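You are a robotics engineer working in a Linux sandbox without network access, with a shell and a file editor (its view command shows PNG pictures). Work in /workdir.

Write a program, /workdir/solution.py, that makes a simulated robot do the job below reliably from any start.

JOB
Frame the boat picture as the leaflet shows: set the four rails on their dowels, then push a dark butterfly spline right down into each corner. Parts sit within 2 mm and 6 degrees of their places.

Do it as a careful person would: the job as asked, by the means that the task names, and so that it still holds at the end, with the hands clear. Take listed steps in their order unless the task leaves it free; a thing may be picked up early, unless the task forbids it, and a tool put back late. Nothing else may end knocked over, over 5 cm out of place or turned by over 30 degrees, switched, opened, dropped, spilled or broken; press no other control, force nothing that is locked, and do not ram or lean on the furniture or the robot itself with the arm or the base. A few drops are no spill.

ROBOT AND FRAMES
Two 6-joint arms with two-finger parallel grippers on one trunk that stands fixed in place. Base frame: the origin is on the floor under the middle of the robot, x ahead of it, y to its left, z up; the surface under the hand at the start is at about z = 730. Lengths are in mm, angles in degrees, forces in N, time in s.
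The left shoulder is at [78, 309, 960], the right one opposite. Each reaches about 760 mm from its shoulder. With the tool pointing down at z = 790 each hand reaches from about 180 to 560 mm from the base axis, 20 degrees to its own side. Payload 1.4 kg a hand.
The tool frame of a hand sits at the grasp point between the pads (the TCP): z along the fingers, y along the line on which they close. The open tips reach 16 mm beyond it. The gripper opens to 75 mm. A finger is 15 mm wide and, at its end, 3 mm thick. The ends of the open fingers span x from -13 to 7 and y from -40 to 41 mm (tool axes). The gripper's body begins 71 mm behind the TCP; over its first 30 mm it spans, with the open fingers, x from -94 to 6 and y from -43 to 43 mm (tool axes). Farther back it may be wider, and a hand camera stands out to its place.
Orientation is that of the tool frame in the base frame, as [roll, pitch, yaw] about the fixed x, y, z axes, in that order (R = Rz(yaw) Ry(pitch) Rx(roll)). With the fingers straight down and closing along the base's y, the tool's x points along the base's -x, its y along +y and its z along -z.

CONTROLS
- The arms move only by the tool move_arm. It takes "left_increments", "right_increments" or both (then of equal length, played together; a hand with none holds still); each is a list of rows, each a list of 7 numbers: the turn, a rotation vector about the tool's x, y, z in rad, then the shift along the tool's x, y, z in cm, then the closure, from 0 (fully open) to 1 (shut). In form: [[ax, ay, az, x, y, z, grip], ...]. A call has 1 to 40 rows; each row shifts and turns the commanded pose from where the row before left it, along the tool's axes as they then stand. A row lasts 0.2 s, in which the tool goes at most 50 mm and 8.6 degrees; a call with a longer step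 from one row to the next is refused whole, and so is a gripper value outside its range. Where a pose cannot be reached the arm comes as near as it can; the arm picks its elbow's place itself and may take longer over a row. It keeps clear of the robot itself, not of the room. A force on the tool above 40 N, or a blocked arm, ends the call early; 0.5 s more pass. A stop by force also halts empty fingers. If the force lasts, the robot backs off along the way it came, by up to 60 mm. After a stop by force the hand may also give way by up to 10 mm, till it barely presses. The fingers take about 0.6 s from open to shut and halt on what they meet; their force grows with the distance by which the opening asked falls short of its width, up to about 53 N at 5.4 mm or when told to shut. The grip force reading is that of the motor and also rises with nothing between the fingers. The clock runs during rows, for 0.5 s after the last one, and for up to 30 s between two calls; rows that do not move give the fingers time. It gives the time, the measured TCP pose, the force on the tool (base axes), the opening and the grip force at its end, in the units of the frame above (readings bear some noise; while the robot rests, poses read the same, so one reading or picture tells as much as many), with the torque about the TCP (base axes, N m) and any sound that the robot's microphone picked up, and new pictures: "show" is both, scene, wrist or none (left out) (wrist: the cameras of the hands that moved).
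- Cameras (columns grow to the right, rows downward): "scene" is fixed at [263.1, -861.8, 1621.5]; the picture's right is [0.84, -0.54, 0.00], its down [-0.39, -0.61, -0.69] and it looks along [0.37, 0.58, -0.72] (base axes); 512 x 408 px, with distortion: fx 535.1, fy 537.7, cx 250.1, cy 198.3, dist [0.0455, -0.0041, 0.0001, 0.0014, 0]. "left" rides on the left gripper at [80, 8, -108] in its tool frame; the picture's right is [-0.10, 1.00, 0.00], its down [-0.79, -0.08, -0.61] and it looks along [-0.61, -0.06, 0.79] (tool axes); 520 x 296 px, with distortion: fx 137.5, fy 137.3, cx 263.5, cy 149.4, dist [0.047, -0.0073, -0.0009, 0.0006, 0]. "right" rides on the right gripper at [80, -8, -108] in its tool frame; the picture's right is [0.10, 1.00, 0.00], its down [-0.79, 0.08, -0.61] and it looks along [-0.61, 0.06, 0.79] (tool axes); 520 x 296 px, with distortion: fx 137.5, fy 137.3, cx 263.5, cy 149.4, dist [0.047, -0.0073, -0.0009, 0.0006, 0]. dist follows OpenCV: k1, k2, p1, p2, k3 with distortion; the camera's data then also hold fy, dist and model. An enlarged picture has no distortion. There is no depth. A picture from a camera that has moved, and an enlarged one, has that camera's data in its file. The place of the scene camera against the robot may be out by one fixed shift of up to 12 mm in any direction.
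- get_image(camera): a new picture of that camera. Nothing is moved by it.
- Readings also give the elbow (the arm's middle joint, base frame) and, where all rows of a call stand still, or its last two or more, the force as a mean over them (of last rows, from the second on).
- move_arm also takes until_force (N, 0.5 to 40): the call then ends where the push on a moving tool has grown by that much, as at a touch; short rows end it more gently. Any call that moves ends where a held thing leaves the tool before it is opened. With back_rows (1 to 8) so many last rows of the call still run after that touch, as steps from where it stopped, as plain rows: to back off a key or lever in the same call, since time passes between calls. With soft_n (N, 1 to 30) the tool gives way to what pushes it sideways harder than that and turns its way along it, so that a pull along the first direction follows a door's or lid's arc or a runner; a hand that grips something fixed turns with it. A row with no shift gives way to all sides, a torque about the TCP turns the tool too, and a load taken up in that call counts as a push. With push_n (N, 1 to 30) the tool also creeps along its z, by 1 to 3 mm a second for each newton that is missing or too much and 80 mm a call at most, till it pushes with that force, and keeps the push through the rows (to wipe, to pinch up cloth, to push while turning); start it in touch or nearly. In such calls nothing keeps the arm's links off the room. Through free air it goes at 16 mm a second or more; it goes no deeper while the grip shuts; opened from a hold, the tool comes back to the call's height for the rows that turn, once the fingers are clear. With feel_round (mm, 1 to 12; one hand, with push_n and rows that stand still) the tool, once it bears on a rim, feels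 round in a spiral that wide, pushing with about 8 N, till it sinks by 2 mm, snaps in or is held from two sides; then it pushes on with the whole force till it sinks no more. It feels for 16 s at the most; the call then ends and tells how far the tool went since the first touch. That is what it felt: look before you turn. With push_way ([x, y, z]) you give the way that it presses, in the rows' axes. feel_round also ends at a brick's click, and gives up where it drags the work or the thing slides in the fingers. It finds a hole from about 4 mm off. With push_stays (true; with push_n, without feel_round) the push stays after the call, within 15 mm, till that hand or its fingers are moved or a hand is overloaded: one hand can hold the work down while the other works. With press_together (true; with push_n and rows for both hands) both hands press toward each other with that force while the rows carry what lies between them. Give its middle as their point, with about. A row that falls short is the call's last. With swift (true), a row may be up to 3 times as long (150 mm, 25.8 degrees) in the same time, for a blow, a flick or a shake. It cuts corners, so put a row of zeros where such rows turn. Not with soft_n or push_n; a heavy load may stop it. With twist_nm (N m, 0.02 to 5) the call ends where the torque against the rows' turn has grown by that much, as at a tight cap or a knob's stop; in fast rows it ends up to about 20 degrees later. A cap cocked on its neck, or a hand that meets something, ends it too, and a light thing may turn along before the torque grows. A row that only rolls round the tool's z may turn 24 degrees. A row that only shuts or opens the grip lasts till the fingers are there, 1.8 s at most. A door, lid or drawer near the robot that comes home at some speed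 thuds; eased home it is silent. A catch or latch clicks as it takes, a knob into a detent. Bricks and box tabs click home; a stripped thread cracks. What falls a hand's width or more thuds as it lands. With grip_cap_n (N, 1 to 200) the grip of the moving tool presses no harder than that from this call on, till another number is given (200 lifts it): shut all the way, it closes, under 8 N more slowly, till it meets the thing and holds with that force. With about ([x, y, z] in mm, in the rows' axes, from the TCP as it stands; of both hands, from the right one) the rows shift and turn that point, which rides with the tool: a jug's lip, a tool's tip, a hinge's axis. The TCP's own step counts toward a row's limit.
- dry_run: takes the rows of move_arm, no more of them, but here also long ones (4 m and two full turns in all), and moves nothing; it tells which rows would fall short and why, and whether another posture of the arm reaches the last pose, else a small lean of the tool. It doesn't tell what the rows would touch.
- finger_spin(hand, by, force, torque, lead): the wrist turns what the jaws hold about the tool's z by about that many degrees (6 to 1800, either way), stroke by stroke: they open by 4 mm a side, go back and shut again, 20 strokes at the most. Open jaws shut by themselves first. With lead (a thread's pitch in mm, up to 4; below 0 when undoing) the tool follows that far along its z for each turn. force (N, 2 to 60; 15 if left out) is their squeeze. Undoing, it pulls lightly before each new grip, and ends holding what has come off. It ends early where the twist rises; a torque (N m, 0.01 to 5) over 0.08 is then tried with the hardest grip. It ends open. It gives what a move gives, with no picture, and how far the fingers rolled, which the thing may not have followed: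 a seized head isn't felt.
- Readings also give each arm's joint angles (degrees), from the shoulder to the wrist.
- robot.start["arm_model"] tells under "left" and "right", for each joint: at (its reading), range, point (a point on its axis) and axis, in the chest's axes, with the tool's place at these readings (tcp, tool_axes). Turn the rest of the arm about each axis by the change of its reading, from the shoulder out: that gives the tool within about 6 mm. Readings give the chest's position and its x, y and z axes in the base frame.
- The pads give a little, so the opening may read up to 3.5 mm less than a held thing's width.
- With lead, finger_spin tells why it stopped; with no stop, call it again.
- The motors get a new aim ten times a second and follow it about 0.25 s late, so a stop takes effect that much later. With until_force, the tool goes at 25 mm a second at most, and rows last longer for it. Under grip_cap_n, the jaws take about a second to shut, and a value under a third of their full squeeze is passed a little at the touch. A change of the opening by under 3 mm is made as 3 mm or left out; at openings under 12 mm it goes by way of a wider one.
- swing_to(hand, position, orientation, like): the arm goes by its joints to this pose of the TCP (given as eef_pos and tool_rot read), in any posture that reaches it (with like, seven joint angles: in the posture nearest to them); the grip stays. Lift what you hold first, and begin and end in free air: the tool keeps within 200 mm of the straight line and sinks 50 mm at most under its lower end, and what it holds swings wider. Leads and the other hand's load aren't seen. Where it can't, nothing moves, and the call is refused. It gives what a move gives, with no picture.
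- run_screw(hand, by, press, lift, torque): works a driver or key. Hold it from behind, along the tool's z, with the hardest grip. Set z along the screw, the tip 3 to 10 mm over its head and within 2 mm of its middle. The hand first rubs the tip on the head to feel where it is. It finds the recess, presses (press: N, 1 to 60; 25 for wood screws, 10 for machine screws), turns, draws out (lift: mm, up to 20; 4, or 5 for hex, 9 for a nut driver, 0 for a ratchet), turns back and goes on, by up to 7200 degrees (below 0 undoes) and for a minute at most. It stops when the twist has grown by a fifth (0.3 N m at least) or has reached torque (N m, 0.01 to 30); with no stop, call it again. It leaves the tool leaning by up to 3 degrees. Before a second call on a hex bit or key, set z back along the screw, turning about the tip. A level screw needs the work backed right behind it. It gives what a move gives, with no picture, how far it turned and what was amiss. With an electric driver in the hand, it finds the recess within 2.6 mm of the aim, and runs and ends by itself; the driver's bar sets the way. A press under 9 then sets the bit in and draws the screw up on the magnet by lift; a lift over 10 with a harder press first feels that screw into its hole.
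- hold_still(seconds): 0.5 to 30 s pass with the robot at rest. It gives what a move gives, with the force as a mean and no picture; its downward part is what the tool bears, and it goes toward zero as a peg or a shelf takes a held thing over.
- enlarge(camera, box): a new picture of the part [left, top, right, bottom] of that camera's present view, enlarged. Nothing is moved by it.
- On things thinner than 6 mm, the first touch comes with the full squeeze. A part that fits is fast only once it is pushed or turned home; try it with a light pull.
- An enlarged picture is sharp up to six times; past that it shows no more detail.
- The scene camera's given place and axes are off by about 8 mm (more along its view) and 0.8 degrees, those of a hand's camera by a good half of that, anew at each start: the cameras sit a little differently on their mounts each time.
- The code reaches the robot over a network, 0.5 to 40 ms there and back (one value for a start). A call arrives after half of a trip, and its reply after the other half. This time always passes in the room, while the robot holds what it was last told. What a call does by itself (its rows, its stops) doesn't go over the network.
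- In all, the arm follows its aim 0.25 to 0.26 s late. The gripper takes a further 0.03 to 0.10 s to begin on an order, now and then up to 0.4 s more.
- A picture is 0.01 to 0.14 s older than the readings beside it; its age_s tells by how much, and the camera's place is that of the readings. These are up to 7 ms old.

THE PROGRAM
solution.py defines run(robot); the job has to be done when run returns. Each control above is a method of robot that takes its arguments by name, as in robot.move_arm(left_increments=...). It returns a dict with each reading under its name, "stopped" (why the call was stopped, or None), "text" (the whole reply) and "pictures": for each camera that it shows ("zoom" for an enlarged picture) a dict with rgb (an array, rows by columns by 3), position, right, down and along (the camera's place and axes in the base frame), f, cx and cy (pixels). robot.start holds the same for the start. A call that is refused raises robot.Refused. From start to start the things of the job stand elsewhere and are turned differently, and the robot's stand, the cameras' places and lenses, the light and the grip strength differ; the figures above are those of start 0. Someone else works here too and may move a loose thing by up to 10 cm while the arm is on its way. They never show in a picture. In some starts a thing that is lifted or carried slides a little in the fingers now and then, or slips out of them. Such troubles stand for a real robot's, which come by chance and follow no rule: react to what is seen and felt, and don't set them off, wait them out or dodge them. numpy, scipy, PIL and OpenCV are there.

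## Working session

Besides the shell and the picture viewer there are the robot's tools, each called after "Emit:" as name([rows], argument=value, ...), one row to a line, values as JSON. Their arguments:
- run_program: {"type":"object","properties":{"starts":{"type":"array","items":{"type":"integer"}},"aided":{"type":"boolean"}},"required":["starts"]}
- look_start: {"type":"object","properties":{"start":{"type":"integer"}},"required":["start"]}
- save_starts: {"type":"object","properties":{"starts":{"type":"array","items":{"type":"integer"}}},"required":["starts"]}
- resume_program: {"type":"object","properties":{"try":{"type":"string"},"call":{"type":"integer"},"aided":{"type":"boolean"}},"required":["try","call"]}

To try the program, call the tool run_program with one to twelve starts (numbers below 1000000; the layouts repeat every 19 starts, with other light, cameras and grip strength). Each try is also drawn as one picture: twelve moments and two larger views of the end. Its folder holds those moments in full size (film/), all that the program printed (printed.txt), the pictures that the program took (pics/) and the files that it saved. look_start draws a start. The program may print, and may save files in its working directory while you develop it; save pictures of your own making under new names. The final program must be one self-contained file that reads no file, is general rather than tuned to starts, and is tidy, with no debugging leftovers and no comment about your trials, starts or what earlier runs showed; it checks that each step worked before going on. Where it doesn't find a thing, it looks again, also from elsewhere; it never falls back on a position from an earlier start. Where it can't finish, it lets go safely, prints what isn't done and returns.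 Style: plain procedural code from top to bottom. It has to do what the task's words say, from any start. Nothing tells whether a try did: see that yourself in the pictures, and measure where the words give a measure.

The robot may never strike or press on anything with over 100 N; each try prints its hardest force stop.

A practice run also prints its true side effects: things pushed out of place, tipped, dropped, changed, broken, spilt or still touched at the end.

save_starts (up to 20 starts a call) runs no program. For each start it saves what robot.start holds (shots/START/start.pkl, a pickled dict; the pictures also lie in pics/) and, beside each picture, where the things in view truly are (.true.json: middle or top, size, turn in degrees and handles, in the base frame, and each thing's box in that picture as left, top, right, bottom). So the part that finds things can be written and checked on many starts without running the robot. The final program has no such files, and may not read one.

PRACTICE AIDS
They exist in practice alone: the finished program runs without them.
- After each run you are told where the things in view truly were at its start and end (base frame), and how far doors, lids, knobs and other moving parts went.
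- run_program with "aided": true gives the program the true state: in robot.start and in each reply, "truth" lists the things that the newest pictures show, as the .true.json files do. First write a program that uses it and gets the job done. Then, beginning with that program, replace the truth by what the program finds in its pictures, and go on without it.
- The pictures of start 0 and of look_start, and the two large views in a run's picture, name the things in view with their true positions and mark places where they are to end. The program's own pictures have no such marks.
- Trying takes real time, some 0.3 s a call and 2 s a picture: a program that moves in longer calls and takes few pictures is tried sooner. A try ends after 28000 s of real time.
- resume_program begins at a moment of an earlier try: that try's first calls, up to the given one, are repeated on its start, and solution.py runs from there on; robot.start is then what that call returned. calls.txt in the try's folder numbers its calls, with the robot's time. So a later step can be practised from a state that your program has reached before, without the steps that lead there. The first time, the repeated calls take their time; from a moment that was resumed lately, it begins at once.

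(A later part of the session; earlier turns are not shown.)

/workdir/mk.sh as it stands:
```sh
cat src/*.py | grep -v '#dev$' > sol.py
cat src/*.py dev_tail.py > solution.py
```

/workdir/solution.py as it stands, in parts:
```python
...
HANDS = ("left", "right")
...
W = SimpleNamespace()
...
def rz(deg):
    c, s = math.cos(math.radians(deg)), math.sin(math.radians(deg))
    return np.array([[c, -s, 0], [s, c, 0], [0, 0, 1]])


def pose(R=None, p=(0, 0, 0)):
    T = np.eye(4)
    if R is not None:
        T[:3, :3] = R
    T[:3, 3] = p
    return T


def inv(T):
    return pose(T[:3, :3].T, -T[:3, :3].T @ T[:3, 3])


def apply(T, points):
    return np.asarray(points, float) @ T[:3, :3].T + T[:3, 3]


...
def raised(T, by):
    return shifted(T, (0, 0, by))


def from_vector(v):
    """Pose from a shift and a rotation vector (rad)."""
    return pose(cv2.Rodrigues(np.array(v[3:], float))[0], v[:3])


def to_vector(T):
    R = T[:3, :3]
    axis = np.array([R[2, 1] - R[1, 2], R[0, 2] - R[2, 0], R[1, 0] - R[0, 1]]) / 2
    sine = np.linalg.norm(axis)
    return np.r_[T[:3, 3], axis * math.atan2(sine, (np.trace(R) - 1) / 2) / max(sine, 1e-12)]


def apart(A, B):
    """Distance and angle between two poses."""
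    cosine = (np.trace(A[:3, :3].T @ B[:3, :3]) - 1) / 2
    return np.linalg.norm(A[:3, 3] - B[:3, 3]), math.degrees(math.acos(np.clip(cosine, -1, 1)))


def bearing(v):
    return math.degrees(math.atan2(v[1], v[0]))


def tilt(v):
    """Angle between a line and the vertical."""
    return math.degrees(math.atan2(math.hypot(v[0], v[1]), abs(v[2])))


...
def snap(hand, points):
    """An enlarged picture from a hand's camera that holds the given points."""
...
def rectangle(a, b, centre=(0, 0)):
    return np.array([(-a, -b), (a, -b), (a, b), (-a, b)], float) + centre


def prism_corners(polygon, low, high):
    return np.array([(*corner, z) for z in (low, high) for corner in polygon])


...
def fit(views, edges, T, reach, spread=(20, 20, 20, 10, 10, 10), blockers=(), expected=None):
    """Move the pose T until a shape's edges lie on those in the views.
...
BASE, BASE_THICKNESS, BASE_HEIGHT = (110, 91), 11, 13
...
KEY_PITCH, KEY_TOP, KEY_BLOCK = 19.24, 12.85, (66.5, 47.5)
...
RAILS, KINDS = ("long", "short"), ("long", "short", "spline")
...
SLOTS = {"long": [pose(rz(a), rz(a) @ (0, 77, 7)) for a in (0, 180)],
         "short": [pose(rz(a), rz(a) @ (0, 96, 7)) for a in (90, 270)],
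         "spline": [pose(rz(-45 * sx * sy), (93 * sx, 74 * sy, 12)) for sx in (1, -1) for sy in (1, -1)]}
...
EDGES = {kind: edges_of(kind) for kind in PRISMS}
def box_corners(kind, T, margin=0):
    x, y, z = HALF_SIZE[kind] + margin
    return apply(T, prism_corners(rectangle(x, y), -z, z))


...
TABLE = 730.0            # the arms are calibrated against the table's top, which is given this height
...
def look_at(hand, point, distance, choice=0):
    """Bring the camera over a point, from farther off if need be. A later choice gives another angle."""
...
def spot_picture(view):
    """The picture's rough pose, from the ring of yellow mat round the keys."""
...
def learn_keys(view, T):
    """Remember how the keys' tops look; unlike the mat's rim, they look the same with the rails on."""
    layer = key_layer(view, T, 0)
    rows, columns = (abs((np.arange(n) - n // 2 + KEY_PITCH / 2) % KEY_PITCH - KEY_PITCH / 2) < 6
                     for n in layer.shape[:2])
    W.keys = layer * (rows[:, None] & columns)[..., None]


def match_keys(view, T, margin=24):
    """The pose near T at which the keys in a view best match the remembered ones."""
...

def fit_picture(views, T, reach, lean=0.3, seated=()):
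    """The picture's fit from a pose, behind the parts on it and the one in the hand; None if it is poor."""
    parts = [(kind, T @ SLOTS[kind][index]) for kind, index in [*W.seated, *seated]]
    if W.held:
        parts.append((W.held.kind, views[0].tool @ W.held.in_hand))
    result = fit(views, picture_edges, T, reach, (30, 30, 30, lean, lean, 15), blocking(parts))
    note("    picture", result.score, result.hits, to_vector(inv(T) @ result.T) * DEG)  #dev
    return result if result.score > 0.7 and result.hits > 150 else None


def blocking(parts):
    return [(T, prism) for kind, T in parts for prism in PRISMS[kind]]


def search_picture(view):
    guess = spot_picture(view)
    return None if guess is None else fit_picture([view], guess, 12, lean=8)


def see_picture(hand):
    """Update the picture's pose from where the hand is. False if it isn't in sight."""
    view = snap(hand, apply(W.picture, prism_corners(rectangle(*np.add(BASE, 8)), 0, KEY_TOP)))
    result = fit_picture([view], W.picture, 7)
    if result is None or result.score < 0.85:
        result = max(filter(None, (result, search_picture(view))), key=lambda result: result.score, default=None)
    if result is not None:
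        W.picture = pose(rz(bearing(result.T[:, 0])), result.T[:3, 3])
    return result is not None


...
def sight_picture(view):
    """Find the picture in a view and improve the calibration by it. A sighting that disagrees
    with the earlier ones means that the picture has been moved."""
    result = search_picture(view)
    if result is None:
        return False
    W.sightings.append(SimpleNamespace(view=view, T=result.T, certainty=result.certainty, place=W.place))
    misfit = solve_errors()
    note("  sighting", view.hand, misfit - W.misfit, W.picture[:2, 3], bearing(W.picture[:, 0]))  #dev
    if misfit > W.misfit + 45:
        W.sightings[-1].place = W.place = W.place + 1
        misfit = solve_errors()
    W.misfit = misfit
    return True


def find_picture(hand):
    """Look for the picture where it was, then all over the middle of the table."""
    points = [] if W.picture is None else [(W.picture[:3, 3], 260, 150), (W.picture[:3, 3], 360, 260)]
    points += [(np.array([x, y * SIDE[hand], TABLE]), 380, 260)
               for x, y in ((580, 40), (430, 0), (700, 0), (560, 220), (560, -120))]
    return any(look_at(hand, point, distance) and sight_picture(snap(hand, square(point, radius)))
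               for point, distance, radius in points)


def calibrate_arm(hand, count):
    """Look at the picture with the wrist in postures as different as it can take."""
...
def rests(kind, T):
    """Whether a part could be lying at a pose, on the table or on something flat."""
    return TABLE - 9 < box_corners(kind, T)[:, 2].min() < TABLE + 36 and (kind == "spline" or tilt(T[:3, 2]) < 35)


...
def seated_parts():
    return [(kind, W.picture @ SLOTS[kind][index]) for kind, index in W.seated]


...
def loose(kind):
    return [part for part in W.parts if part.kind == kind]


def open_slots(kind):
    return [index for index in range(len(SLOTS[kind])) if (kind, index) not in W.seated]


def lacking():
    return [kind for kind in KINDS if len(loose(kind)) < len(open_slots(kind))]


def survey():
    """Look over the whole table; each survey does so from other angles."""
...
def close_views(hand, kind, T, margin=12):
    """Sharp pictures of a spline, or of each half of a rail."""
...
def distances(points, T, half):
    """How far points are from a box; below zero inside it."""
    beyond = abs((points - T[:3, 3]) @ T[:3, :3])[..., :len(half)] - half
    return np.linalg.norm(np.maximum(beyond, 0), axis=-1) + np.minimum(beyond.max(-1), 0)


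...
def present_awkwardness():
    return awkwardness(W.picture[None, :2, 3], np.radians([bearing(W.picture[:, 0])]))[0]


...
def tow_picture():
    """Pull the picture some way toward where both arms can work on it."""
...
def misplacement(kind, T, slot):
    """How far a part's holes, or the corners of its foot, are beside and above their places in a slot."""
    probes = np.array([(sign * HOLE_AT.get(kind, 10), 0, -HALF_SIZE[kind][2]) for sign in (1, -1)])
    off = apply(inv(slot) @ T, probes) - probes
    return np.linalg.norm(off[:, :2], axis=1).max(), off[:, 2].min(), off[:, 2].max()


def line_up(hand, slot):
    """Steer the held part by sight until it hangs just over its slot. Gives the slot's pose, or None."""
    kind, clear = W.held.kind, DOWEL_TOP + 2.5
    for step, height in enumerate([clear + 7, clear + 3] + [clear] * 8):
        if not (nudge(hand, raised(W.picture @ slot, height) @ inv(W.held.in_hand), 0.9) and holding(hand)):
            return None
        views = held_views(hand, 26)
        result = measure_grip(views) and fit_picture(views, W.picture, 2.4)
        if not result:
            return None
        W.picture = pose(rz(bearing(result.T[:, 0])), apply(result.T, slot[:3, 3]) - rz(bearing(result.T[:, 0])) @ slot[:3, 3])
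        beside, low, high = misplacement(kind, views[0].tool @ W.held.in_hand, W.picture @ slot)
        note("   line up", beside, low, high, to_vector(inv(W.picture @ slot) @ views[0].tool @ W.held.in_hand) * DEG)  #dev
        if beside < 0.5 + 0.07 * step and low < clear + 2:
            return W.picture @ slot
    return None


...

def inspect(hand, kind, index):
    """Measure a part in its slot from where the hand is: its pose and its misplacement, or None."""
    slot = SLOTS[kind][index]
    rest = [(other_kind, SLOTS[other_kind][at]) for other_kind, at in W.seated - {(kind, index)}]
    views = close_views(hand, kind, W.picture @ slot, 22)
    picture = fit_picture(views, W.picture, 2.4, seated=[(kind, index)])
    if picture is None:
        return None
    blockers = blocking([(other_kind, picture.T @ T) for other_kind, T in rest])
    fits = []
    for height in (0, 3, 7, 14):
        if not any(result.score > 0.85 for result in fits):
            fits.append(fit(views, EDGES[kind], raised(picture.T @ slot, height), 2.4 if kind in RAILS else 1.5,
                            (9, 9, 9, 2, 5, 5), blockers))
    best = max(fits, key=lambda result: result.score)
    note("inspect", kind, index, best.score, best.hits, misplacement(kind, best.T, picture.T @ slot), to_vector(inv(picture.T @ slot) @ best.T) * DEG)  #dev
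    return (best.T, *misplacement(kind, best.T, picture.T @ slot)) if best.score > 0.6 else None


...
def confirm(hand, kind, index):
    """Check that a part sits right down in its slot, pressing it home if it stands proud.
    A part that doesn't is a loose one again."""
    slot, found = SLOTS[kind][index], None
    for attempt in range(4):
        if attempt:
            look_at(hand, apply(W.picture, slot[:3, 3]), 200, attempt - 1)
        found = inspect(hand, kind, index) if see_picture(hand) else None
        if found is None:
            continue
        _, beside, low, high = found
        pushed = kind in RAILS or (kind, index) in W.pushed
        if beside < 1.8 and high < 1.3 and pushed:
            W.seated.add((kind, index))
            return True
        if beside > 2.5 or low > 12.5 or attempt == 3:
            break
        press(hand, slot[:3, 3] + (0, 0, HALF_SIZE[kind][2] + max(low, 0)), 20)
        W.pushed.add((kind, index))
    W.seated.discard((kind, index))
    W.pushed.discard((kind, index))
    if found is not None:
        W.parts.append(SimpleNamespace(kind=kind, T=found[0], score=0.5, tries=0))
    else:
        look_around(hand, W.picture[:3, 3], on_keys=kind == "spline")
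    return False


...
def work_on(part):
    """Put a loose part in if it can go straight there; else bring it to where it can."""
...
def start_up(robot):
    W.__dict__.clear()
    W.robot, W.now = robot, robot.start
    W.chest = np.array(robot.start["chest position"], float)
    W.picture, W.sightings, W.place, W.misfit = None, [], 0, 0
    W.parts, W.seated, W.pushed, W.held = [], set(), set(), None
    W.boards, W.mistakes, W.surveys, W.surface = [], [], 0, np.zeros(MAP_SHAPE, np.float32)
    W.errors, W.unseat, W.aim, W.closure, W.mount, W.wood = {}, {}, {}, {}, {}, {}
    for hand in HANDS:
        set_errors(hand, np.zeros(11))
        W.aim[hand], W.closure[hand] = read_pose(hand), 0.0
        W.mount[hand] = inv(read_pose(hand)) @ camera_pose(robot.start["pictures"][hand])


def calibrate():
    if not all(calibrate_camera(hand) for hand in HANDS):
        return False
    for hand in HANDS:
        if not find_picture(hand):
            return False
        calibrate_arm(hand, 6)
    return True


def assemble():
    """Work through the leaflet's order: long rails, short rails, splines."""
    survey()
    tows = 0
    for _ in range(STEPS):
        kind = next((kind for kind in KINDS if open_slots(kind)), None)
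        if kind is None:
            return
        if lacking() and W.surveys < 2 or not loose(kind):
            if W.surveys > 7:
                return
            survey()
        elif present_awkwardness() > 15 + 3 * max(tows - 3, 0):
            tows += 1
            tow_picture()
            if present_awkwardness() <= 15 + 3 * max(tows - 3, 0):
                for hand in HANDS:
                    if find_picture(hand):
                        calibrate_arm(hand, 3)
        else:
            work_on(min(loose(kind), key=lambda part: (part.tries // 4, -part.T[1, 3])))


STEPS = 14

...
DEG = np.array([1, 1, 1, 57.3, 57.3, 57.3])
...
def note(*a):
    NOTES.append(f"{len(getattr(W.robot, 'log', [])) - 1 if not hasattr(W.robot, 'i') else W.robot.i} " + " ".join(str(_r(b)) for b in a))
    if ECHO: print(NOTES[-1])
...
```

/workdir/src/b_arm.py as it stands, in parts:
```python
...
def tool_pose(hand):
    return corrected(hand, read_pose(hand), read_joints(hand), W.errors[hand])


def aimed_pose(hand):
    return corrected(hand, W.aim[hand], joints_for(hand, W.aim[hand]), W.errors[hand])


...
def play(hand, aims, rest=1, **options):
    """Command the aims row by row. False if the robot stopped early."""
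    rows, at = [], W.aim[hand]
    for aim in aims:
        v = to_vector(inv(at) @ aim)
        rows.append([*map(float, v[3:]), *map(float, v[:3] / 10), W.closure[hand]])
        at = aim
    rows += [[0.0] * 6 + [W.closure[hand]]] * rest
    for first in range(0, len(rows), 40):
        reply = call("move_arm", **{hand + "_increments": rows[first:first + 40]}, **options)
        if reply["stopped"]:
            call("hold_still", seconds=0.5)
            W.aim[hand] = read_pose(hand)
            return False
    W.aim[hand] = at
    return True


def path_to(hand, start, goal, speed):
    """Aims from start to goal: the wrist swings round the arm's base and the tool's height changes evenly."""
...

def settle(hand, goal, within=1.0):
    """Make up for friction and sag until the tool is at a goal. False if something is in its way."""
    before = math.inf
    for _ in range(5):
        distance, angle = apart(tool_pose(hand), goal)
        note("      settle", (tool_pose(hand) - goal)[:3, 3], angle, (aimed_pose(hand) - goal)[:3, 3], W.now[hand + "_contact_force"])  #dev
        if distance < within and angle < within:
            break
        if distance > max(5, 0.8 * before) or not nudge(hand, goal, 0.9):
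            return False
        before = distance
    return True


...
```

```bash
cd /workdir && cat > ed.py <<'E'
def sub(f,a,b):
    f='/workdir/src/'+f+'.py' if '/' not in f else f
    s=open(f).read(); assert s.count(a)==1,(f,a,s.count(a)); open(f,'w').write(s.replace(a,b))
def func(f,name,new):
    """replace a whole top-level function"""
    import re
    f='/workdir/src/'+f+'.py'
    s=open(f).read(); m=re.search(r'^def '+name+r'\(.*?(?=^\S|\Z)',s,re.S|re.M); assert m,(f,name)
    m=re.search(r'^def '+name+r'\(.*?\n(?=\n\n\S|\n*\Z)',s,re.S|re.M)
    new=new.strip('\n')
    open(f,'w').write(s[:m.start()]+(new+'\n'+s[m.end():] if new else s[m.end()+2:]))
E
python3 - <<'E'
from ed import *
func('e_look','search_picture','''
def locate_picture(view, lean):
    """The best fit of the picture in a wide view, near its last place or else anywhere; None if there is none."""
    results = []
    if W.keys is not None:
        results.append(fit_picture([view], match_keys(view, W.picture), 2.4, lean))
    if not any(result and result.score > 0.85 for result in results):
        guess = spot_picture(view)
        if guess is not None:
            results.append(fit_picture([view], guess, 12, lean))
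            if W.keys is not None:
                results.append(fit_picture([view], match_keys(view, guess), 2.4, lean))
    return max((result for result in results if result and result.score > 0.78 and result.hits > 200),
               key=lambda result: result.score, default=None)


def follow_picture(view):
    """Update the picture's pose from a view. False if it doesn't show there."""
    result = locate_picture(view, 0.3)
    if result is not None:
        W.picture = pose(rz(bearing(result.T[:, 0])), result.T[:3, 3])
    return result is not None
''')
func('e_look','see_picture','''
def see_picture(hand):
    return follow_picture(snap(hand, apply(W.picture, prism_corners(rectangle(*np.add(BASE, 8)), 0, KEY_TOP))))
''')
sub('e_look','''    result = search_picture(view)
    if result is None:
        return False
''','''    result = locate_picture(view, 8)
    if result is None:
        return False
    clarity = result.hits * view.f / np.linalg.norm((view.T - result.T)[:3, 3])
    if clarity > W.clarity:
        W.clarity = clarity
        learn_keys(view, result.T)
''')
sub('e_look','def find_picture(hand):','def find_picture(hand, take=follow_picture):')
sub('e_look','look_at(hand, point, distance) and sight_picture(snap','look_at(hand, point, distance) and take(snap')
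sub('e_look','result.score > 0.7 and result.hits > 150 else','result.score > 0.7 and result.hits > 70 else')
sub('e_look','''def fit_picture(views, T, reach, lean=0.3, seated=()):''','def fit_picture(views, T, reach, lean=0.3):')
sub('e_look','in [*W.seated, *seated]]','in W.seated]')
sub('f_find','''    return TABLE - 9 < box_corners(kind, T)[:, 2].min() < TABLE + 36 and (kind == "spline" or tilt(T[:3, 2]) < 35)''',
'''    return (TABLE - 9 < box_corners(kind, T)[:, 2].min() < TABLE + 36 and (kind == "spline" or tilt(T[:3, 2]) < 35)
            and distances(T[:3, 3], raised(W.picture, -20), (*np.add(BASE, 3), 23)) > 0)''')
func('b_arm','settle','''
def settle(hand, goal, within=1.0):
    """Make up for friction and sag until the tool is at a goal. False if something is in its way."""
    for step in range(6):
        distance, angle = apart(tool_pose(hand), goal)
        note("      settle", (tool_pose(hand) - goal)[:3, 3], angle, (aimed_pose(hand) - goal)[:3, 3], W.now[hand + "_contact_force"])  #dev
        if max(distance, angle) < within + 0.3 * max(step - 1, 0):
            return True
        if not nudge(hand, goal) or apart(tool_pose(hand), aimed_pose(hand))[0] > 11:
            return False
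    return apart(tool_pose(hand), goal)[0] < 5
''')
func('b_arm','nudge','''
def nudge(hand, goal):
    """Shift the aim toward what the tool still lacks to a goal nearby. The last few mm count
    half, because the joints make up part of them by themselves."""
    lack = to_vector(inv(tool_pose(hand)) @ goal)
    lack[:3] -= 0.45 * np.clip(lack[:3], -4, 4)
    lack[3:] *= 0.7
    return play(hand, path_to(hand, W.aim[hand], W.aim[hand] @ from_vector(lack), 6))
''')
sub('h_do','@ inv(W.held.in_hand), 0.9) and','@ inv(W.held.in_hand)) and')
func('h_do','inspect','''
def inspect(hand, kind, index):
    """Measure a part in its slot from where the hand is: its pose and its misplacement, or None."""
    slot = SLOTS[kind][index]
    views = close_views(hand, kind, W.picture @ slot, 30)
    picture = fit_picture(views, W.picture, 2.4)
    if picture is None:
        return None
    blockers = blocking([(other_kind, picture.T @ SLOTS[other_kind][at]) for other_kind, at in W.seated - {(kind, index)}])
    fits = []
    for height in (0, 3, 7, 11, 14):
        if not any(result.score > 0.85 for result in fits):
            fits.append(fit(views, EDGES[kind], raised(picture.T @ slot, height), 2.4 if kind in RAILS else 1.5,
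                            (9, 9, 9, 2, 5, 5), blockers))
    best = max(fits, key=lambda result: result.score)
    note("inspect", kind, index, best.score, best.hits, misplacement(kind, best.T, picture.T @ slot), to_vector(inv(picture.T @ slot) @ best.T) * DEG)  #dev
    return (best.T, *misplacement(kind, best.T, picture.T @ slot)) if best.score > 0.6 else None
''')
sub('h_do','''    slot, found = SLOTS[kind][index], None
''','''    slot, found = SLOTS[kind][index], None
    W.seated.add((kind, index))
''')
sub('h_do','''            W.seated.add((kind, index))
            return True''','''            return True''')
sub('z_run','W.picture, W.sightings, W.place, W.misfit = None, [], 0, 0','W.picture, W.sightings, W.place, W.misfit, W.keys, W.clarity = None, [], 0, 0, None, 0')
sub('z_run','''        if not find_picture(hand):
            return False''','''        if not find_picture(hand, sight_picture):
            return False''')
func('z_run','assemble','''
def assemble():
    """Work through the leaflet's order: long rails, short rails, splines."""
    survey()
    tows = 0
    for _ in range(STEPS):
        kind = next((kind for kind in KINDS if open_slots(kind)), None)
        if kind is None:
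            return
        tolerance = 15 + 3 * max(tows - 3, 0) + 12 * bool(W.seated)
        if lacking() and W.surveys < 2 or not loose(kind):
            if W.surveys > 7:
                return
            survey()
        elif present_awkwardness() > tolerance:
            tows += 1
            tow_picture()
            if present_awkwardness() <= tolerance and not W.seated:
                for hand in HANDS:
                    calibrate_arm(hand, 4)
        else:
            work_on(min(loose(kind), key=lambda part: (part.tries // 4, -part.T[1, 3])))
''')
sub('z_run','STEPS = 14','STEPS = 26')
E
sh mk.sh; python3 -c "import solution"; cp solution.py ver/011.py; grep -n "def nudge" -A12 src/b_arm.py
```

```text
146:def nudge(hand, goal):
147-    """Shift the aim toward what the tool still lacks to a goal nearby. The last few mm count
148-    half, because the joints make up part of them by themselves."""
149-    lack = to_vector(inv(tool_pose(hand)) @ goal)
150-    lack[:3] -= 0.45 * np.clip(lack[:3], -4, 4)
151-    lack[3:] *= 0.7
152-    return play(hand, path_to(hand, W.aim[hand], W.aim[hand] @ from_vector(lack), 6))
153-
154-
155-def settle(hand, goal, within=1.0):
156-    """Make up for friction and sag until the tool is at a goal. False if something is in its way."""
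157-    for step in range(6):
158-        distance, angle = apart(tool_pose(hand), goal)
```

Emit:
run_program(starts=[4,5])

```text
start 4: the program ran to its end; ended at 1092 s after 919 calls; force stops 0; side effects: none; picture: runs/011_start4/film.png
truly, at the start (base frame, mm): boat picture middle [611.0, 89.0, 744.0], turned 10.0 degrees; long rail middle [628.0, 380.0, 746.0], turned -90.0 degrees; short rail middle [519.0, 384.0, 746.0], turned -93.0 degrees; butterfly spline middle [478.0, 400.0, 751.0], turned -80.0 degrees; butterfly spline middle [382.0, 316.0, 742.0], turned -53.0 degrees; long rail middle [625.0, -233.0, 746.0], turned 95.0 degrees; short rail middle [550.0, -229.0, 746.0], turned 98.0 degrees; butterfly spline middle [355.0, -117.0, 742.0], turned -74.0 degrees; butterfly spline middle [478.0, -265.0, 751.0], turned 0.0 degrees; left rail board middle [548.0, 380.0, 734.0], turned -90.0 degrees; right rail board middle [546.0, -240.0, 734.0], turned -85.0 degrees
truly, at the end (base frame, mm): boat picture middle [372.0, 27.0, 744.0], turned 94.0 degrees; long rail middle [449.0, 32.0, 751.0], turned 94.0 degrees; short rail middle [365.0, 123.0, 751.0], turned -177.0 degrees; butterfly spline middle [440.0, 124.0, 756.0], turned -41.0 degrees; butterfly spline middle [342.0, 477.0, 742.0], turned 32.0 degrees; long rail middle [295.0, 22.0, 751.0], turned -87.0 degrees; short rail middle [378.0, -69.0, 751.0], turned 4.0 degrees; butterfly spline middle [346.0, -471.0, 742.0], turned 148.0 degrees; butterfly spline middle [303.0, -71.0, 756.0], turned 139.0 degrees; left rail board middle [548.0, 380.0, 734.0], turned -90.0 degrees; right rail board middle [546.0, -240.0, 734.0], turned -85.0 degrees
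[('long', 0), ('long', 1), ('short', 0), ('short', 1), ('spline', 2)]
calls 920 cpu 78 t 1092.2

start 5: the program ran to its end; ended at 1133 s after 1007 calls; force stops 0; side effects: none; picture: runs/011_start5/film.png
truly, at the start (base frame, mm): boat picture middle [516.0, 19.0, 744.0], turned -90.0 degrees; long rail middle [646.0, 333.0, 746.0], turned 59.0 degrees; short rail middle [488.0, 391.0, 746.0], turned -173.0 degrees; butterfly spline middle [437.0, 295.0, 751.0], turned -23.0 degrees; butterfly spline middle [416.0, 203.0, 751.0], turned 46.0 degrees; long rail middle [604.0, -277.0, 746.0], turned 90.0 degrees; short rail middle [529.0, -267.0, 746.0], turned 93.0 degrees; butterfly spline middle [424.0, -181.0, 751.0], turned 69.0 degrees; butterfly spline middle [454.0, -297.0, 751.0], turned -5.0 degrees; left rail board middle [523.0, 297.0, 734.0], turned -96.0 degrees; right rail board middle [524.0, -277.0, 734.0], turned -90.0 degrees
truly, at the end (base frame, mm): boat picture middle [378.0, -20.0, 744.0], turned -106.0 degrees; long rail middle [304.0, 2.0, 751.0], turned -106.0 degrees; short rail middle [405.0, 72.0, 751.0], turned 164.0 degrees; butterfly spline middle [332.0, 90.0, 756.0], turned -151.0 degrees; butterfly spline middle [475.0, 49.0, 756.0], turned -63.0 degrees; long rail middle [452.0, -42.0, 751.0], turned 73.0 degrees; short rail middle [350.0, -112.0, 751.0], turned -16.0 degrees; butterfly spline middle [280.0, -88.0, 756.0], turned 118.0 degrees; butterfly spline middle [347.0, -466.0, 742.0], turned 148.0 degrees; left rail board middle [523.0, 297.0, 734.0], turned -96.0 degrees; right rail board middle [524.0, -277.0, 734.0], turned -90.0 degrees
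[('long', 0), ('long', 1), ('short', 0), ('short', 1), ('spline', 0)]
calls 1008 cpu 83 t 1133.3
```

```bash
cd /workdir && grep -vE "settle|slide|  picture|lower|in hand|line up" runs/011_start4/notes.txt | cut -c1-230 | tail -n +12
```

```text
48   sighting right 1.36 [610.6, 86.7] 9.37
50   sighting right 2.57 [610.4, 86.7] 9.33
52   sighting right 1.4 [610.5, 86.8] 9.36
54   sighting right 2.75 [610.5, 86.7] 9.37
56   sighting right 2.27 [610.6, 86.9] 9.39
85 survey [['spline', 474.0, -271.0, 747.0, 0], ['spline', 351.0, -121.0, 747.0, 0], ['short', 547.0, -230.0, 743.0, 0.99], ['long', 624.0, -235.0, 745.0, 0.85], ['spline', 476.0, 403.0, 747.0, 0], ['spline', 384.0, 317.0, 747.0, 
85 tow left 6 12.17 [-264.7, -202.4, 0.0] [-52.0, 77.0, 4.2] 1 ((360.4346292504695+1.8097273064347306j), 1.5426156343517028, -8.126075340712248)
88   refit spline [0.99, 212, [352.2, -120.1, 743.3], [1.4, 0.9, -3.7, 0.9, 0.2, 105.4]]
88 pick right spline [352.2, -120.1, 743.3] 0.0 38.0 [0.0, -2.5, -16.0, -0.0, -0.0, -90.0]
91   refit spline [0.89, 192, [353.0, -119.2, 741.4], [0.6, -1.0, -1.9, 0.3, 0.1, 0.2]]
96   shut 21.1 22.0 [0.2, -0.4, -0.9] [1.9, 0.6, 1.6]
101 set down [340.0, -475.0, 742.1] 0.3
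109 tow left 6 7.17 [-264.7, -202.4, 0.0] [-52.0, 77.0, 4.2] 0 ((360.4346292504695+1.8097273064347306j), 1.5426156343517028, -8.126075340712248)
122   shut 5.3 6 [0.5, 0.0, -0.9] [8.8, -1.9, 3.6]
144 tow left 0 4.3 [-155.0, -107.5, 0.0] [-52.0, 77.0, 4.2] 0 ((365.59690429094246+4.553145290729361j), 1.4284831388194028, -4.154506578374253)
153   shut 5.3 6 [-0.9, 0.5, -0.8] [6.9, -4.2, 0.1]
168 tow left 0 -11.38 [-43.2, -17.2, 0.0] [52.0, 77.0, 4.2] 0 ((377.3029937965548+30.846491953526503j), 1.7059152603317482, -16.357469864016366)
176   shut 5.3 6 [0.0, -0.5, 0.7] [-0.7, 1.5, 4.8]
190   sighting left 11.04 [370.4, 28.8] 93.72
192   sighting left 11.04 [371.9, 27.4] 93.79
194   sighting left 10.4 [370.7, 26.6] 93.71
196   sighting left 8.28 [371.0, 26.3] 93.69
199   sighting right 4.77 [371.2, 26.6] 93.71
201   sighting right 9.66 [371.0, 26.2] 93.64
203   sighting right 14.0 [371.0, 26.0] 93.64
205   sighting right 5.37 [371.3, 26.2] 93.68
209   refit long [0.99, 305, [627.8, 380.5, 745.2], [0.9, -1.8, 1.4, -0.7, 0.8, 0.1]]
209 rake [627.8, 380.5, 745.2] 18.0 38.41 [-1.0, -0.1, -0.0] 0
213   refit long [0.97, 188, [628.5, 379.0, 746.8], [-1.5, -0.7, 1.7, -1.9, 0.1, -0.2]]
230   refit long [1.0, 234, [587.7, 377.6, 744.9], [-0.0, 1.0, 1.8, 6.9, 2.2, -0.4]]
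230 pick left long [587.7, 377.6, 744.9] 6.5 44.0 [-3.5, -0.6, -13.8, 11.9, 4.7, 179.3]
234   refit long [1.0, 261, [586.6, 379.1, 745.4], [1.5, 1.1, 0.5, 0.7, -0.0, 0.1]]
244   shut 27.0 28.0 [1.7, -0.3, 1.7] [-7.1, -1.8, 1.2]
247 put in long 1
282 put in long 1
309 inspect long 1 0.97 271 [0.03, 0.06, 0.17] [0.0, -0.0, 0.1, -0.1, 0.1, 0.0]
313   refit long [0.98, 288, [625.6, -236.2, 746.5], [1.3, 1.1, 1.9, 0.3, -0.7, -0.5]]
313 pick right long [625.6, -236.2, 746.5] 15.0 44.0 [-2.5, 2.1, -14.7, 0.2, 15.7, -179.3]
317   refit long [0.69, 200, [624.4, -239.1, 743.8], [2.8, -1.5, -2.7, 5.0, -1.8, -0.0]]
320   refit long [0.99, 304, [625.3, -234.1, 746.7], [-2.1, -0.1, 0.2, 0.0, -0.1, 0.4]]
320 pick right long [625.3, -234.1, 746.7] 15.0 44.0 [-2.5, 2.1, -14.7, 0.3, 15.7, -179.3]
324   refit long [0.31, 106, [621.3, -234.3, 745.6], [-0.2, -4.0, -1.1, -14.3, 0.7, -1.4]]
327   refit long [0.46, 146, [619.1, -231.5, 755.1], [-3.1, -6.0, 8.4, 5.0, -5.7, -1.4]]
330   refit long [0.23, 77, [622.2, -234.2, 750.5], [-0.1, -3.2, 3.8, -4.5, 0.1, -1.5]]
335   refit long [0.99, 308, [589.7, -221.3, 744.2], [4.1, -0.3, 0.6, -0.4, -0.3, -0.4]]
335 pick right long [589.7, -221.3, 744.2] 9.3 38.0 [21.6, 0.6, -13.4, 0.4, 4.7, -179.9]
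339   refit long [0.99, 247, [589.3, -221.2, 744.2], [-0.1, -0.4, -0.0, -0.8, -0.2, 0.0]]
346   shut 27.3 28.0 [0.9, -0.4, 0.6] [-8.8, 0.3, 0.7]
349 put in long 0
373 inspect long 0 1.0 291 [0.04, 0.02, 0.11] [-0.0, -0.0, 0.1, -0.2, -0.1, 0.0]
377   refit short [1.0, 225, [516.9, 384.0, 745.8], [1.1, 1.4, 1.5, 7.7, -1.3, 0.4]]
377 pick left short [516.9, 384.0, 745.8] 0.0 38.0 [-2.4, -0.0, -12.7, -0.0, 0.0, 0.1]
381   refit short [0.98, 241, [517.5, 385.3, 745.1], [1.3, -0.6, -0.7, 0.6, -0.1, 0.1]]
387   shut 27.0 28.0 [1.5, 0.1, 0.1] [4.8, 0.7, 4.4]
390 put in short 1
408 put in short 1
428 inspect short 1 0.97 240 [0.74, -0.19, 0.21] [-0.8, 0.0, 0.0, 0.2, -0.3, -0.1]
432   refit short [0.99, 218, [545.4, -233.0, 745.3], [2.3, -1.9, 2.3, -5.6, -0.5, -1.7]]
432 pick right short [545.4, -233.0, 745.3] 0.0 44.0 [2.6, -0.0, -12.7, -0.0, -0.3, 0.0]
436   refit short [0.98, 258, [546.6, -230.1, 745.7], [-2.8, 1.5, 0.4, 0.2, 0.2, 0.3]]
444   shut 27.0 28.0 [0.7, 0.5, 0.2] [-0.3, -0.3, -0.5]
447 put in short 0
480 put in short 0
503 inspect short 0 0.98 261 [0.05, 0.09, 0.19] [0.0, -0.0, 0.1, -0.1, -0.1, -0.0]
506   refit spline [1.0, 213, [476.3, 399.9, 751.2], [0.6, -2.9, 4.2, 1.0, -0.1, 100.0]]
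506 pick left spline [476.3, 399.9, 751.2] 0.0 38.0 [0.0, -2.5, -16.0, -0.0, -0.0, -90.0]
509   refit spline [0.94, 204, [476.9, 400.5, 751.0], [0.5, -0.7, -0.2, 0.2, -0.3, 0.2]]
515   shut 21.1 22.0 [-0.8, -0.7, -0.8] [6.2, 2.2, 2.4]
517 put in spline 1
540 put in spline 1
559 inspect spline 1 0.82 153 [3.94, 5.48, 6.01] [0.3, 3.5, 5.7, 1.4, -1.5, 0.6]
561   refit spline [0.93, 200, [379.8, 315.4, 743.1], [-3.8, -1.5, -3.9, -0.2, 1.0, 126.8]]
561 pick left spline [379.8, 315.4, 743.1] 0.0 38.0 [-0.0, -2.5, -16.0, -0.0, -0.0, -90.0]
564   refit spline [0.94, 233, [380.9, 317.1, 742.1], [0.7, -1.8, -1.0, 0.2, -0.6, 0.6]]
571   shut 20.8 22.0 [1.2, 0.3, 0.6] [-1.2, -0.6, 1.1]
573 put in spline 1
583 put in spline 1
595 put in spline 1
601 put in spline 1
614 set down [340.0, 475.0, 742.0] 0.02
624   refit spline [0.99, 167, [338.1, 476.0, 743.7], [-0.5, 1.7, 1.4, -4.1, -1.1, -179.7]]
624 pick left spline [338.1, 476.0, 743.7] 0.0 38.0 [0.0, -2.5, -16.0, -0.0, -0.0, -90.0]
627   refit spline [0.81, 179, [338.1, 477.0, 742.3], [-0.5, -0.9, -1.4, -0.6, -0.5, -0.0]]
633   shut 21.1 22.0 [-0.0, 0.0, -0.7] [0.6, 0.9, 0.9]
635 put in spline 1
648 set down [340.0, 475.0, 742.0] 0.14
659   refit spline [0.99, 162, [339.7, 475.6, 743.7], [-0.3, 0.3, 1.5, -0.0, 0.8, -0.0]]
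659 pick left spline [339.7, 475.6, 743.7] 0.0 38.0 [-0.0, -2.5, -16.0, 0.0, 0.0, -90.0]
662   refit spline [1.0, 214, [341.3, 474.0, 742.5], [0.4, -2.2, -1.2, 0.5, 0.2, -0.3]]
667   shut 21.1 22.0 [0.2, -0.1, 0.4] [-1.7, -1.2, 3.0]
669 put in spline 1
683 put in spline 1
693 put in spline 1
703 put in spline 1
718 set down [340.0, 475.0, 742.1] 0.35
728   refit spline [0.99, 162, [339.3, 476.0, 743.8], [0.4, 1.9, 1.6, 0.6, 0.5, 0.1]]
728 pick left spline [339.3, 476.0, 743.8] 0.0 38.0 [-0.0, -2.5, -16.0, -0.0, -0.0, -90.0]
731   refit spline [0.98, 210, [340.8, 473.7, 742.4], [0.0, -2.7, -1.4, 0.6, 0.3, -0.4]]
737   shut 21.1 22.0 [0.2, -0.0, -0.3] [-4.3, -1.0, 3.2]
739 put in spline 1
749 put in spline 1
759 put in spline 1
765 put in spline 1
774 set down [340.0, 475.0, 742.2] 0.9
784   refit spline [0.98, 161, [436.3, 123.9, 757.7], [0.4, -0.7, -5.0, 0.9, -2.4, -0.4]]
786   refit spline [0.98, 163, [437.4, 124.4, 757.4], [-0.5, -1.1, -0.3, 1.9, -3.8, 0.1]]
788   refit spline [0.99, 179, [437.8, 124.4, 757.4], [-0.3, -0.3, -0.0, 1.3, -3.5, 0.2]]
790   refit spline [0.84, 181, [437.4, 124.3, 758.7], [0.2, 0.4, 1.3, 0.5, -1.1, -0.4]]
793   refit spline [1.0, 213, [475.2, -268.8, 751.6], [1.1, 2.4, 4.6, -0.9, 0.3, -0.3]]
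793 pick right spline [475.2, -268.8, 751.6] 0.0 38.0 [-0.0, -2.5, -16.0, 0.0, 0.0, -90.0]
796   refit spline [0.92, 227, [476.2, -269.8, 750.5], [1.0, -1.0, -1.1, -0.2, 0.1, -0.0]]
803   shut 21.1 22.0 [0.4, 0.3, 0.1] [-0.8, 0.1, 0.6]
805 put in spline 2
829 put in spline 2
850 put in spline 2
867 inspect spline 2 0.91 149 [1.08, 1.63, 1.79] [-0.3, 0.9, 1.7, 0.5, -0.5, 0.5]
876   pressed [-2.0, -2.3, -2.2] 0.9 [5.2, 5.7, 20.6] t: 1025.4
left_eef_pos: [302.2, 471.8, 928.9]
left_tool_rot: [-178.0, 0.8, -156.2]
left_contact_force: [0.6, 0.9, 0.0]
left_mean force: [-0.18, 0.16, 0.02]
left_wrist_torque: [-0.01, -0.03, 0.03]
left_gripper_width: 34.1
left_finger_force: 0.0
left_joint angles: [-34.8, 15.4, 0.0, 98.6, 65.6, 87.9, 
880 inspect spline 2 0.99 196 [1.56, 2.85, 3.75] [0.8, -0.4, 3.3, -1.5, -2.6, -0.3]
886 inspect spline 2 0.89 157 [0.41, 0.24, 0.44] [0.2, 0.2, 0.3, 0.3, -0.6, 0.2]
888   refit spline [1.0, 216, [342.9, -473.8, 744.2], [0.8, 1.7, 1.2, 0.6, -1.6, 0.0]]
888 pick right spline [342.9, -473.8, 744.2] 0.0 38.0 [0.0, -2.5, -16.0, -0.0, -0.0, -90.0]
891   refit spline [0.98, 233, [342.1, -475.3, 743.0], [0.1, -1.7, -1.2, -0.9, 0.2, -0.2]]
896   refit spline [0.99, 212, [343.0, -473.4, 744.6], [-0.2, 2.0, 1.6, -0.5, -0.7, 0.3]]
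896 pick right spline [343.0, -473.4, 744.6] 0.0 38.0 [0.0, -2.5, -16.0, 0.0, 0.0, -90.0]
899   refit spline [0.94, 223, [341.8, -475.4, 742.9], [0.0, -2.3, -1.7, -0.8, 0.4, -0.6]]
904   refit spline [1.0, 216, [343.3, -473.6, 744.9], [0.3, 2.4, 2.0, 0.4, -1.5, 0.6]]
904 pick right spline [343.3, -473.6, 744.9] 0.0 38.0 [0.0, -2.5, -16.0, -0.0, -0.0, -90.0]
907   refit spline [0.95, 202, [341.8, -475.6, 743.0], [-0.2, -2.5, -1.9, -0.8, 0.2, -0.5]]
912   refit spline [1.0, 215, [342.9, -473.7, 744.9], [-0.1, 2.2, 2.0, 0.2, -1.1, 0.4]]
912 pick right spline [342.9, -473.7, 744.9] 0.0 38.0 [0.0, -2.5, -16.0, -0.0, -0.0, -90.0]
915   refit spline [0.97, 229, [342.1, -475.1, 742.7], [0.1, -1.6, -2.3, -0.9, 0.3, -0.3]]
```

View /workdir/runs/011_start4/film.png

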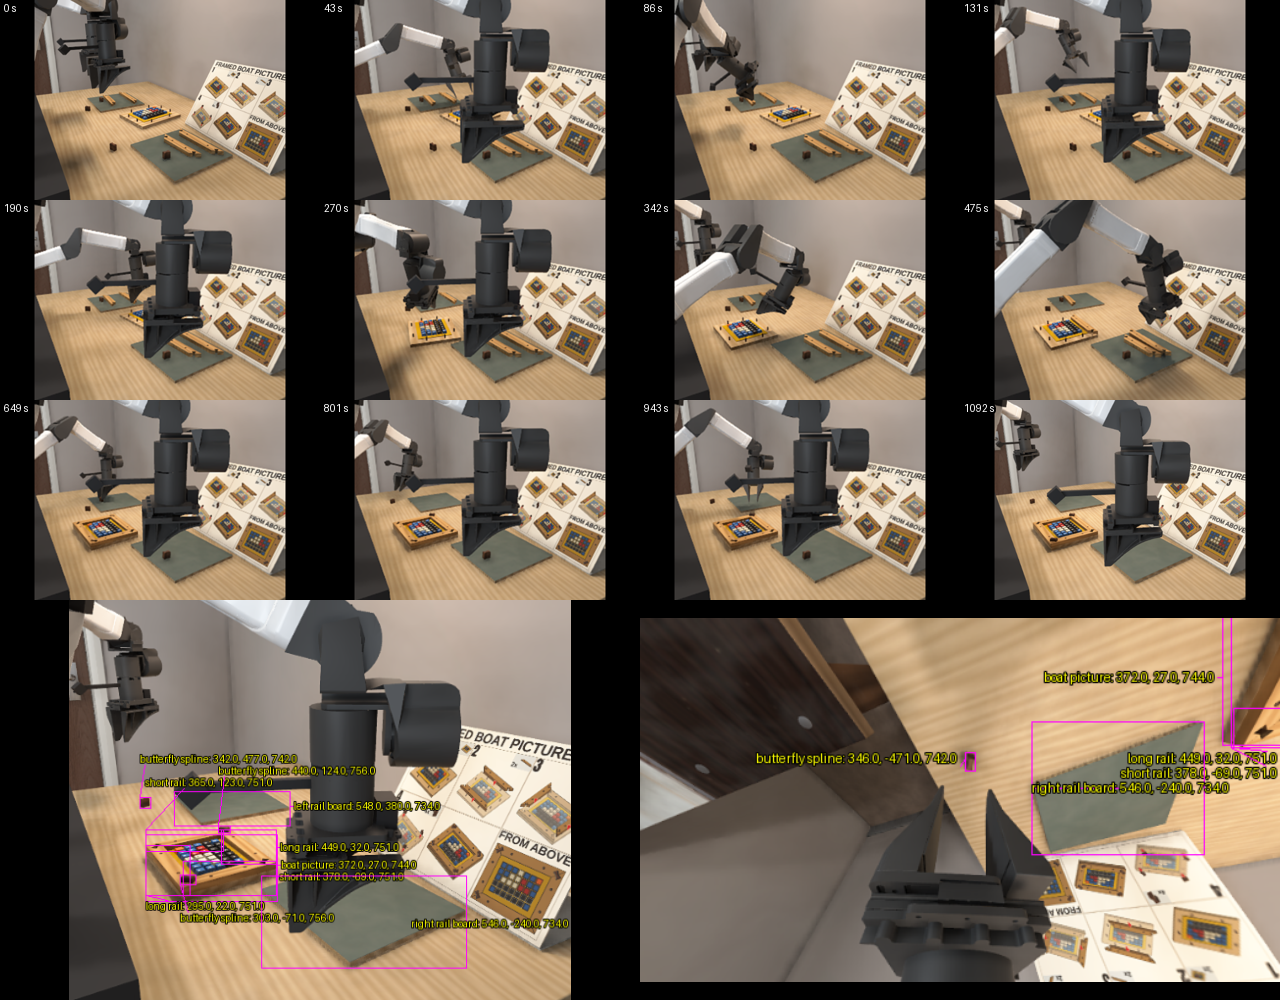

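```bash
cd /workdir && awk '($1>=247 && $1<=309) || ($1>=390 && $1<=410)|| ($1>=447 && $1<=482)' runs/011_start4/notes.txt | grep -vE "in hand|  picture" | uniq | cut -c1-150; awk '($1>=886 && $1<=896) || ($1>=313&& $1<=324)' runs/011_start4/notes.txt | cut -c1-150
```

```text
247 put in long 1
254    line up 5.14 20.57 21.28 [-3.7, -3.0, 20.9, -1.7, 0.4, 0.3]
257    line up 3.04 19.2 19.58 [-0.3, -2.9, 19.4, -0.6, -0.2, 0.0]
260    line up 0.97 19.53 19.74 [0.4, -0.8, 19.6, -0.1, -0.1, -0.1]
263    line up 1.17 19.65 19.83 [0.7, -0.8, 19.7, -0.0, -0.1, -0.1]
266    line up 1.21 19.74 19.96 [1.0, -0.5, 19.8, 0.0, -0.1, -0.1]
269    line up 1.6 19.26 19.65 [1.5, 0.3, 19.5, 0.2, -0.2, -0.1]
272    line up 2.44 17.98 18.57 [2.1, 1.0, 18.3, 0.3, -0.3, -0.1]
275    line up 1.92 17.53 17.91 [1.7, 0.6, 17.7, 0.2, -0.2, -0.1]
278    line up 2.99 15.81 15.93 [1.8, 2.3, 15.9, 0.3, 0.1, -0.1]
281    line up 1.79 14.95 15.01 [1.0, 1.4, 15.0, 0.3, 0.0, -0.1]
282 put in long 1
289    line up 1.36 34.22 34.28 [0.4, 1.3, 34.3, -0.0, -0.0, -0.1]
292    line up 1.51 21.71 22.05 [0.3, 1.4, 21.9, 0.3, -0.2, -0.1]
295    line up 0.85 17.22 17.36 [-0.2, 0.8, 17.3, 0.1, -0.1, -0.0]
298    line up 0.76 16.98 17.06 [-0.6, 0.4, 17.0, 0.1, 0.0, 0.0]
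301    line up 0.74 16.89 16.95 [-0.6, 0.2, 16.9, 0.0, 0.0, 0.1]
301    lower [-0.6, 0.2, 16.9, 0.0, 0.0, 0.1] [-1.1, -0.5, -1.3] [-3.1, 2.4, 1.2]
302    lower [-1.0, 0.6, 9.2, 0.1, 0.0, 0.1] [-1.5, -0.8, -2.4] [-1.2, 0.4, 1.1]
303    lower [-1.1, 0.2, 0.8, 0.0, 0.0, 0.1] [-1.1, -0.8, -3.7] [0.0, 0.2, 4.8]
304    lower [-1.3, 0.3, 0.3, 0.0, 0.0, 0.1] [-1.2, -1.0, -4.5] [0.2, 0.6, 6.8]
309 inspect long 1 0.97 271 [0.03, 0.06, 0.17] [0.0, -0.0, 0.1, -0.1, 0.1, 0.0]
390 put in short 1
397    line up 1.61 28.64 28.69 [1.5, 0.1, 28.7, -0.3, -0.0, 0.6]
400    line up 1.29 21.27 21.34 [0.3, -1.1, 21.3, -0.1, 0.1, 0.3]
403    line up 1.01 18.08 18.17 [-0.2, -0.8, 18.1, -0.1, 0.1, 0.2]
406    line up 0.56 17.5 17.59 [-0.4, -0.3, 17.5, -0.1, 0.1, -0.2]
406    lower [-0.4, -0.3, 17.5, -0.1, 0.1, -0.2] [-1.2, -0.1, -1.3] [-2.5, 1.2, 2.3]
407    lower [-1.0, -0.1, 14.0, 0.0, 0.2, -0.2] [-0.7, -0.1, -7.3] [2.6, 0.5, 13.9]
408 put in short 1
447 put in short 0
454    line up 2.89 27.4 27.41 [0.8, -2.6, 27.4, 0.0, -0.0, 0.3]
457    line up 2.64 20.84 20.88 [1.6, -2.0, 20.9, 0.0, 0.0, 0.2]
460    line up 2.55 18.18 18.46 [0.8, -2.3, 18.3, -0.1, 0.2, 0.1]
463    line up 2.76 16.97 17.3 [-2.1, -1.7, 17.1, -0.1, 0.3, -0.2]
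466    line up 1.77 16.03 16.17 [-1.3, -1.1, 16.1, 0.0, 0.1, -0.2]
469    line up 1.48 14.33 14.49 [1.3, 0.5, 14.4, 0.2, -0.1, -0.2]
472    line up 1.0 14.88 15.18 [0.7, 0.6, 15.0, 0.1, -0.3, -0.2]
475    line up 3.08 16.09 16.27 [2.5, 1.6, 16.2, 0.3, -0.2, -0.2]
478    line up 0.6 17.42 17.59 [0.3, 0.4, 17.5, -0.0, 0.1, -0.2]
478    lower [0.3, 0.4, 17.5, -0.0, 0.1, -0.2] [2.7, -1.8, 2.5] [-1.6, -0.9, -1.9]
479    lower [-1.3, -0.5, 12.4, -0.0, 0.3, -0.3] [1.2, -2.9, -1.8] [-2.4, -1.5, 4.0]
480 put in short 0
313   refit long [0.98, 288, [625.6, -236.2, 746.5], [1.3, 1.1, 1.9, 0.3, -0.7, -0.5]]
313 pick right long [625.6, -236.2, 746.5] 15.0 44.0 [-2.5, 2.1, -14.7, 0.2, 15.7, -179.3]
317   refit long [0.69, 200, [624.4, -239.1, 743.8], [2.8, -1.5, -2.7, 5.0, -1.8, -0.0]]
320   refit long [0.99, 304, [625.3, -234.1, 746.7], [-2.1, -0.1, 0.2, 0.0, -0.1, 0.4]]
320 pick right long [625.3, -234.1, 746.7] 15.0 44.0 [-2.5, 2.1, -14.7, 0.3, 15.7, -179.3]
324   refit long [0.31, 106, [621.3, -234.3, 745.6], [-0.2, -4.0, -1.1, -14.3, 0.7, -1.4]]
886     picture 0.84 314 [-0.6, 0.1, 1.3, -0.1, -0.0, -0.1]
886 inspect spline 2 0.89 157 [0.41, 0.24, 0.44] [0.2, 0.2, 0.3, 0.3, -0.6, 0.2]
888   refit spline [1.0, 216, [342.9, -473.8, 744.2], [0.8, 1.7, 1.2, 0.6, -1.6, 0.0]]
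888 pick right spline [342.9, -473.8, 744.2] 0.0 38.0 [0.0, -2.5, -16.0, -0.0, -0.0, -90.0]
891   refit spline [0.98, 233, [342.1, -475.3, 743.0], [0.1, -1.7, -1.2, -0.9, 0.2, -0.2]]
891       settle [3.7, 6.6, 9.0] 1.98 [0.8, 1.5, 26.2] [0.1, -0.5, 2.1]
896   refit spline [0.99, 212, [343.0, -473.4, 744.6], [-0.2, 2.0, 1.6, -0.5, -0.7, 0.3]]
896 pick right spline [343.0, -473.4, 744.6] 0.0 38.0 [0.0, -2.5, -16.0, 0.0, 0.0, -90.0]
```

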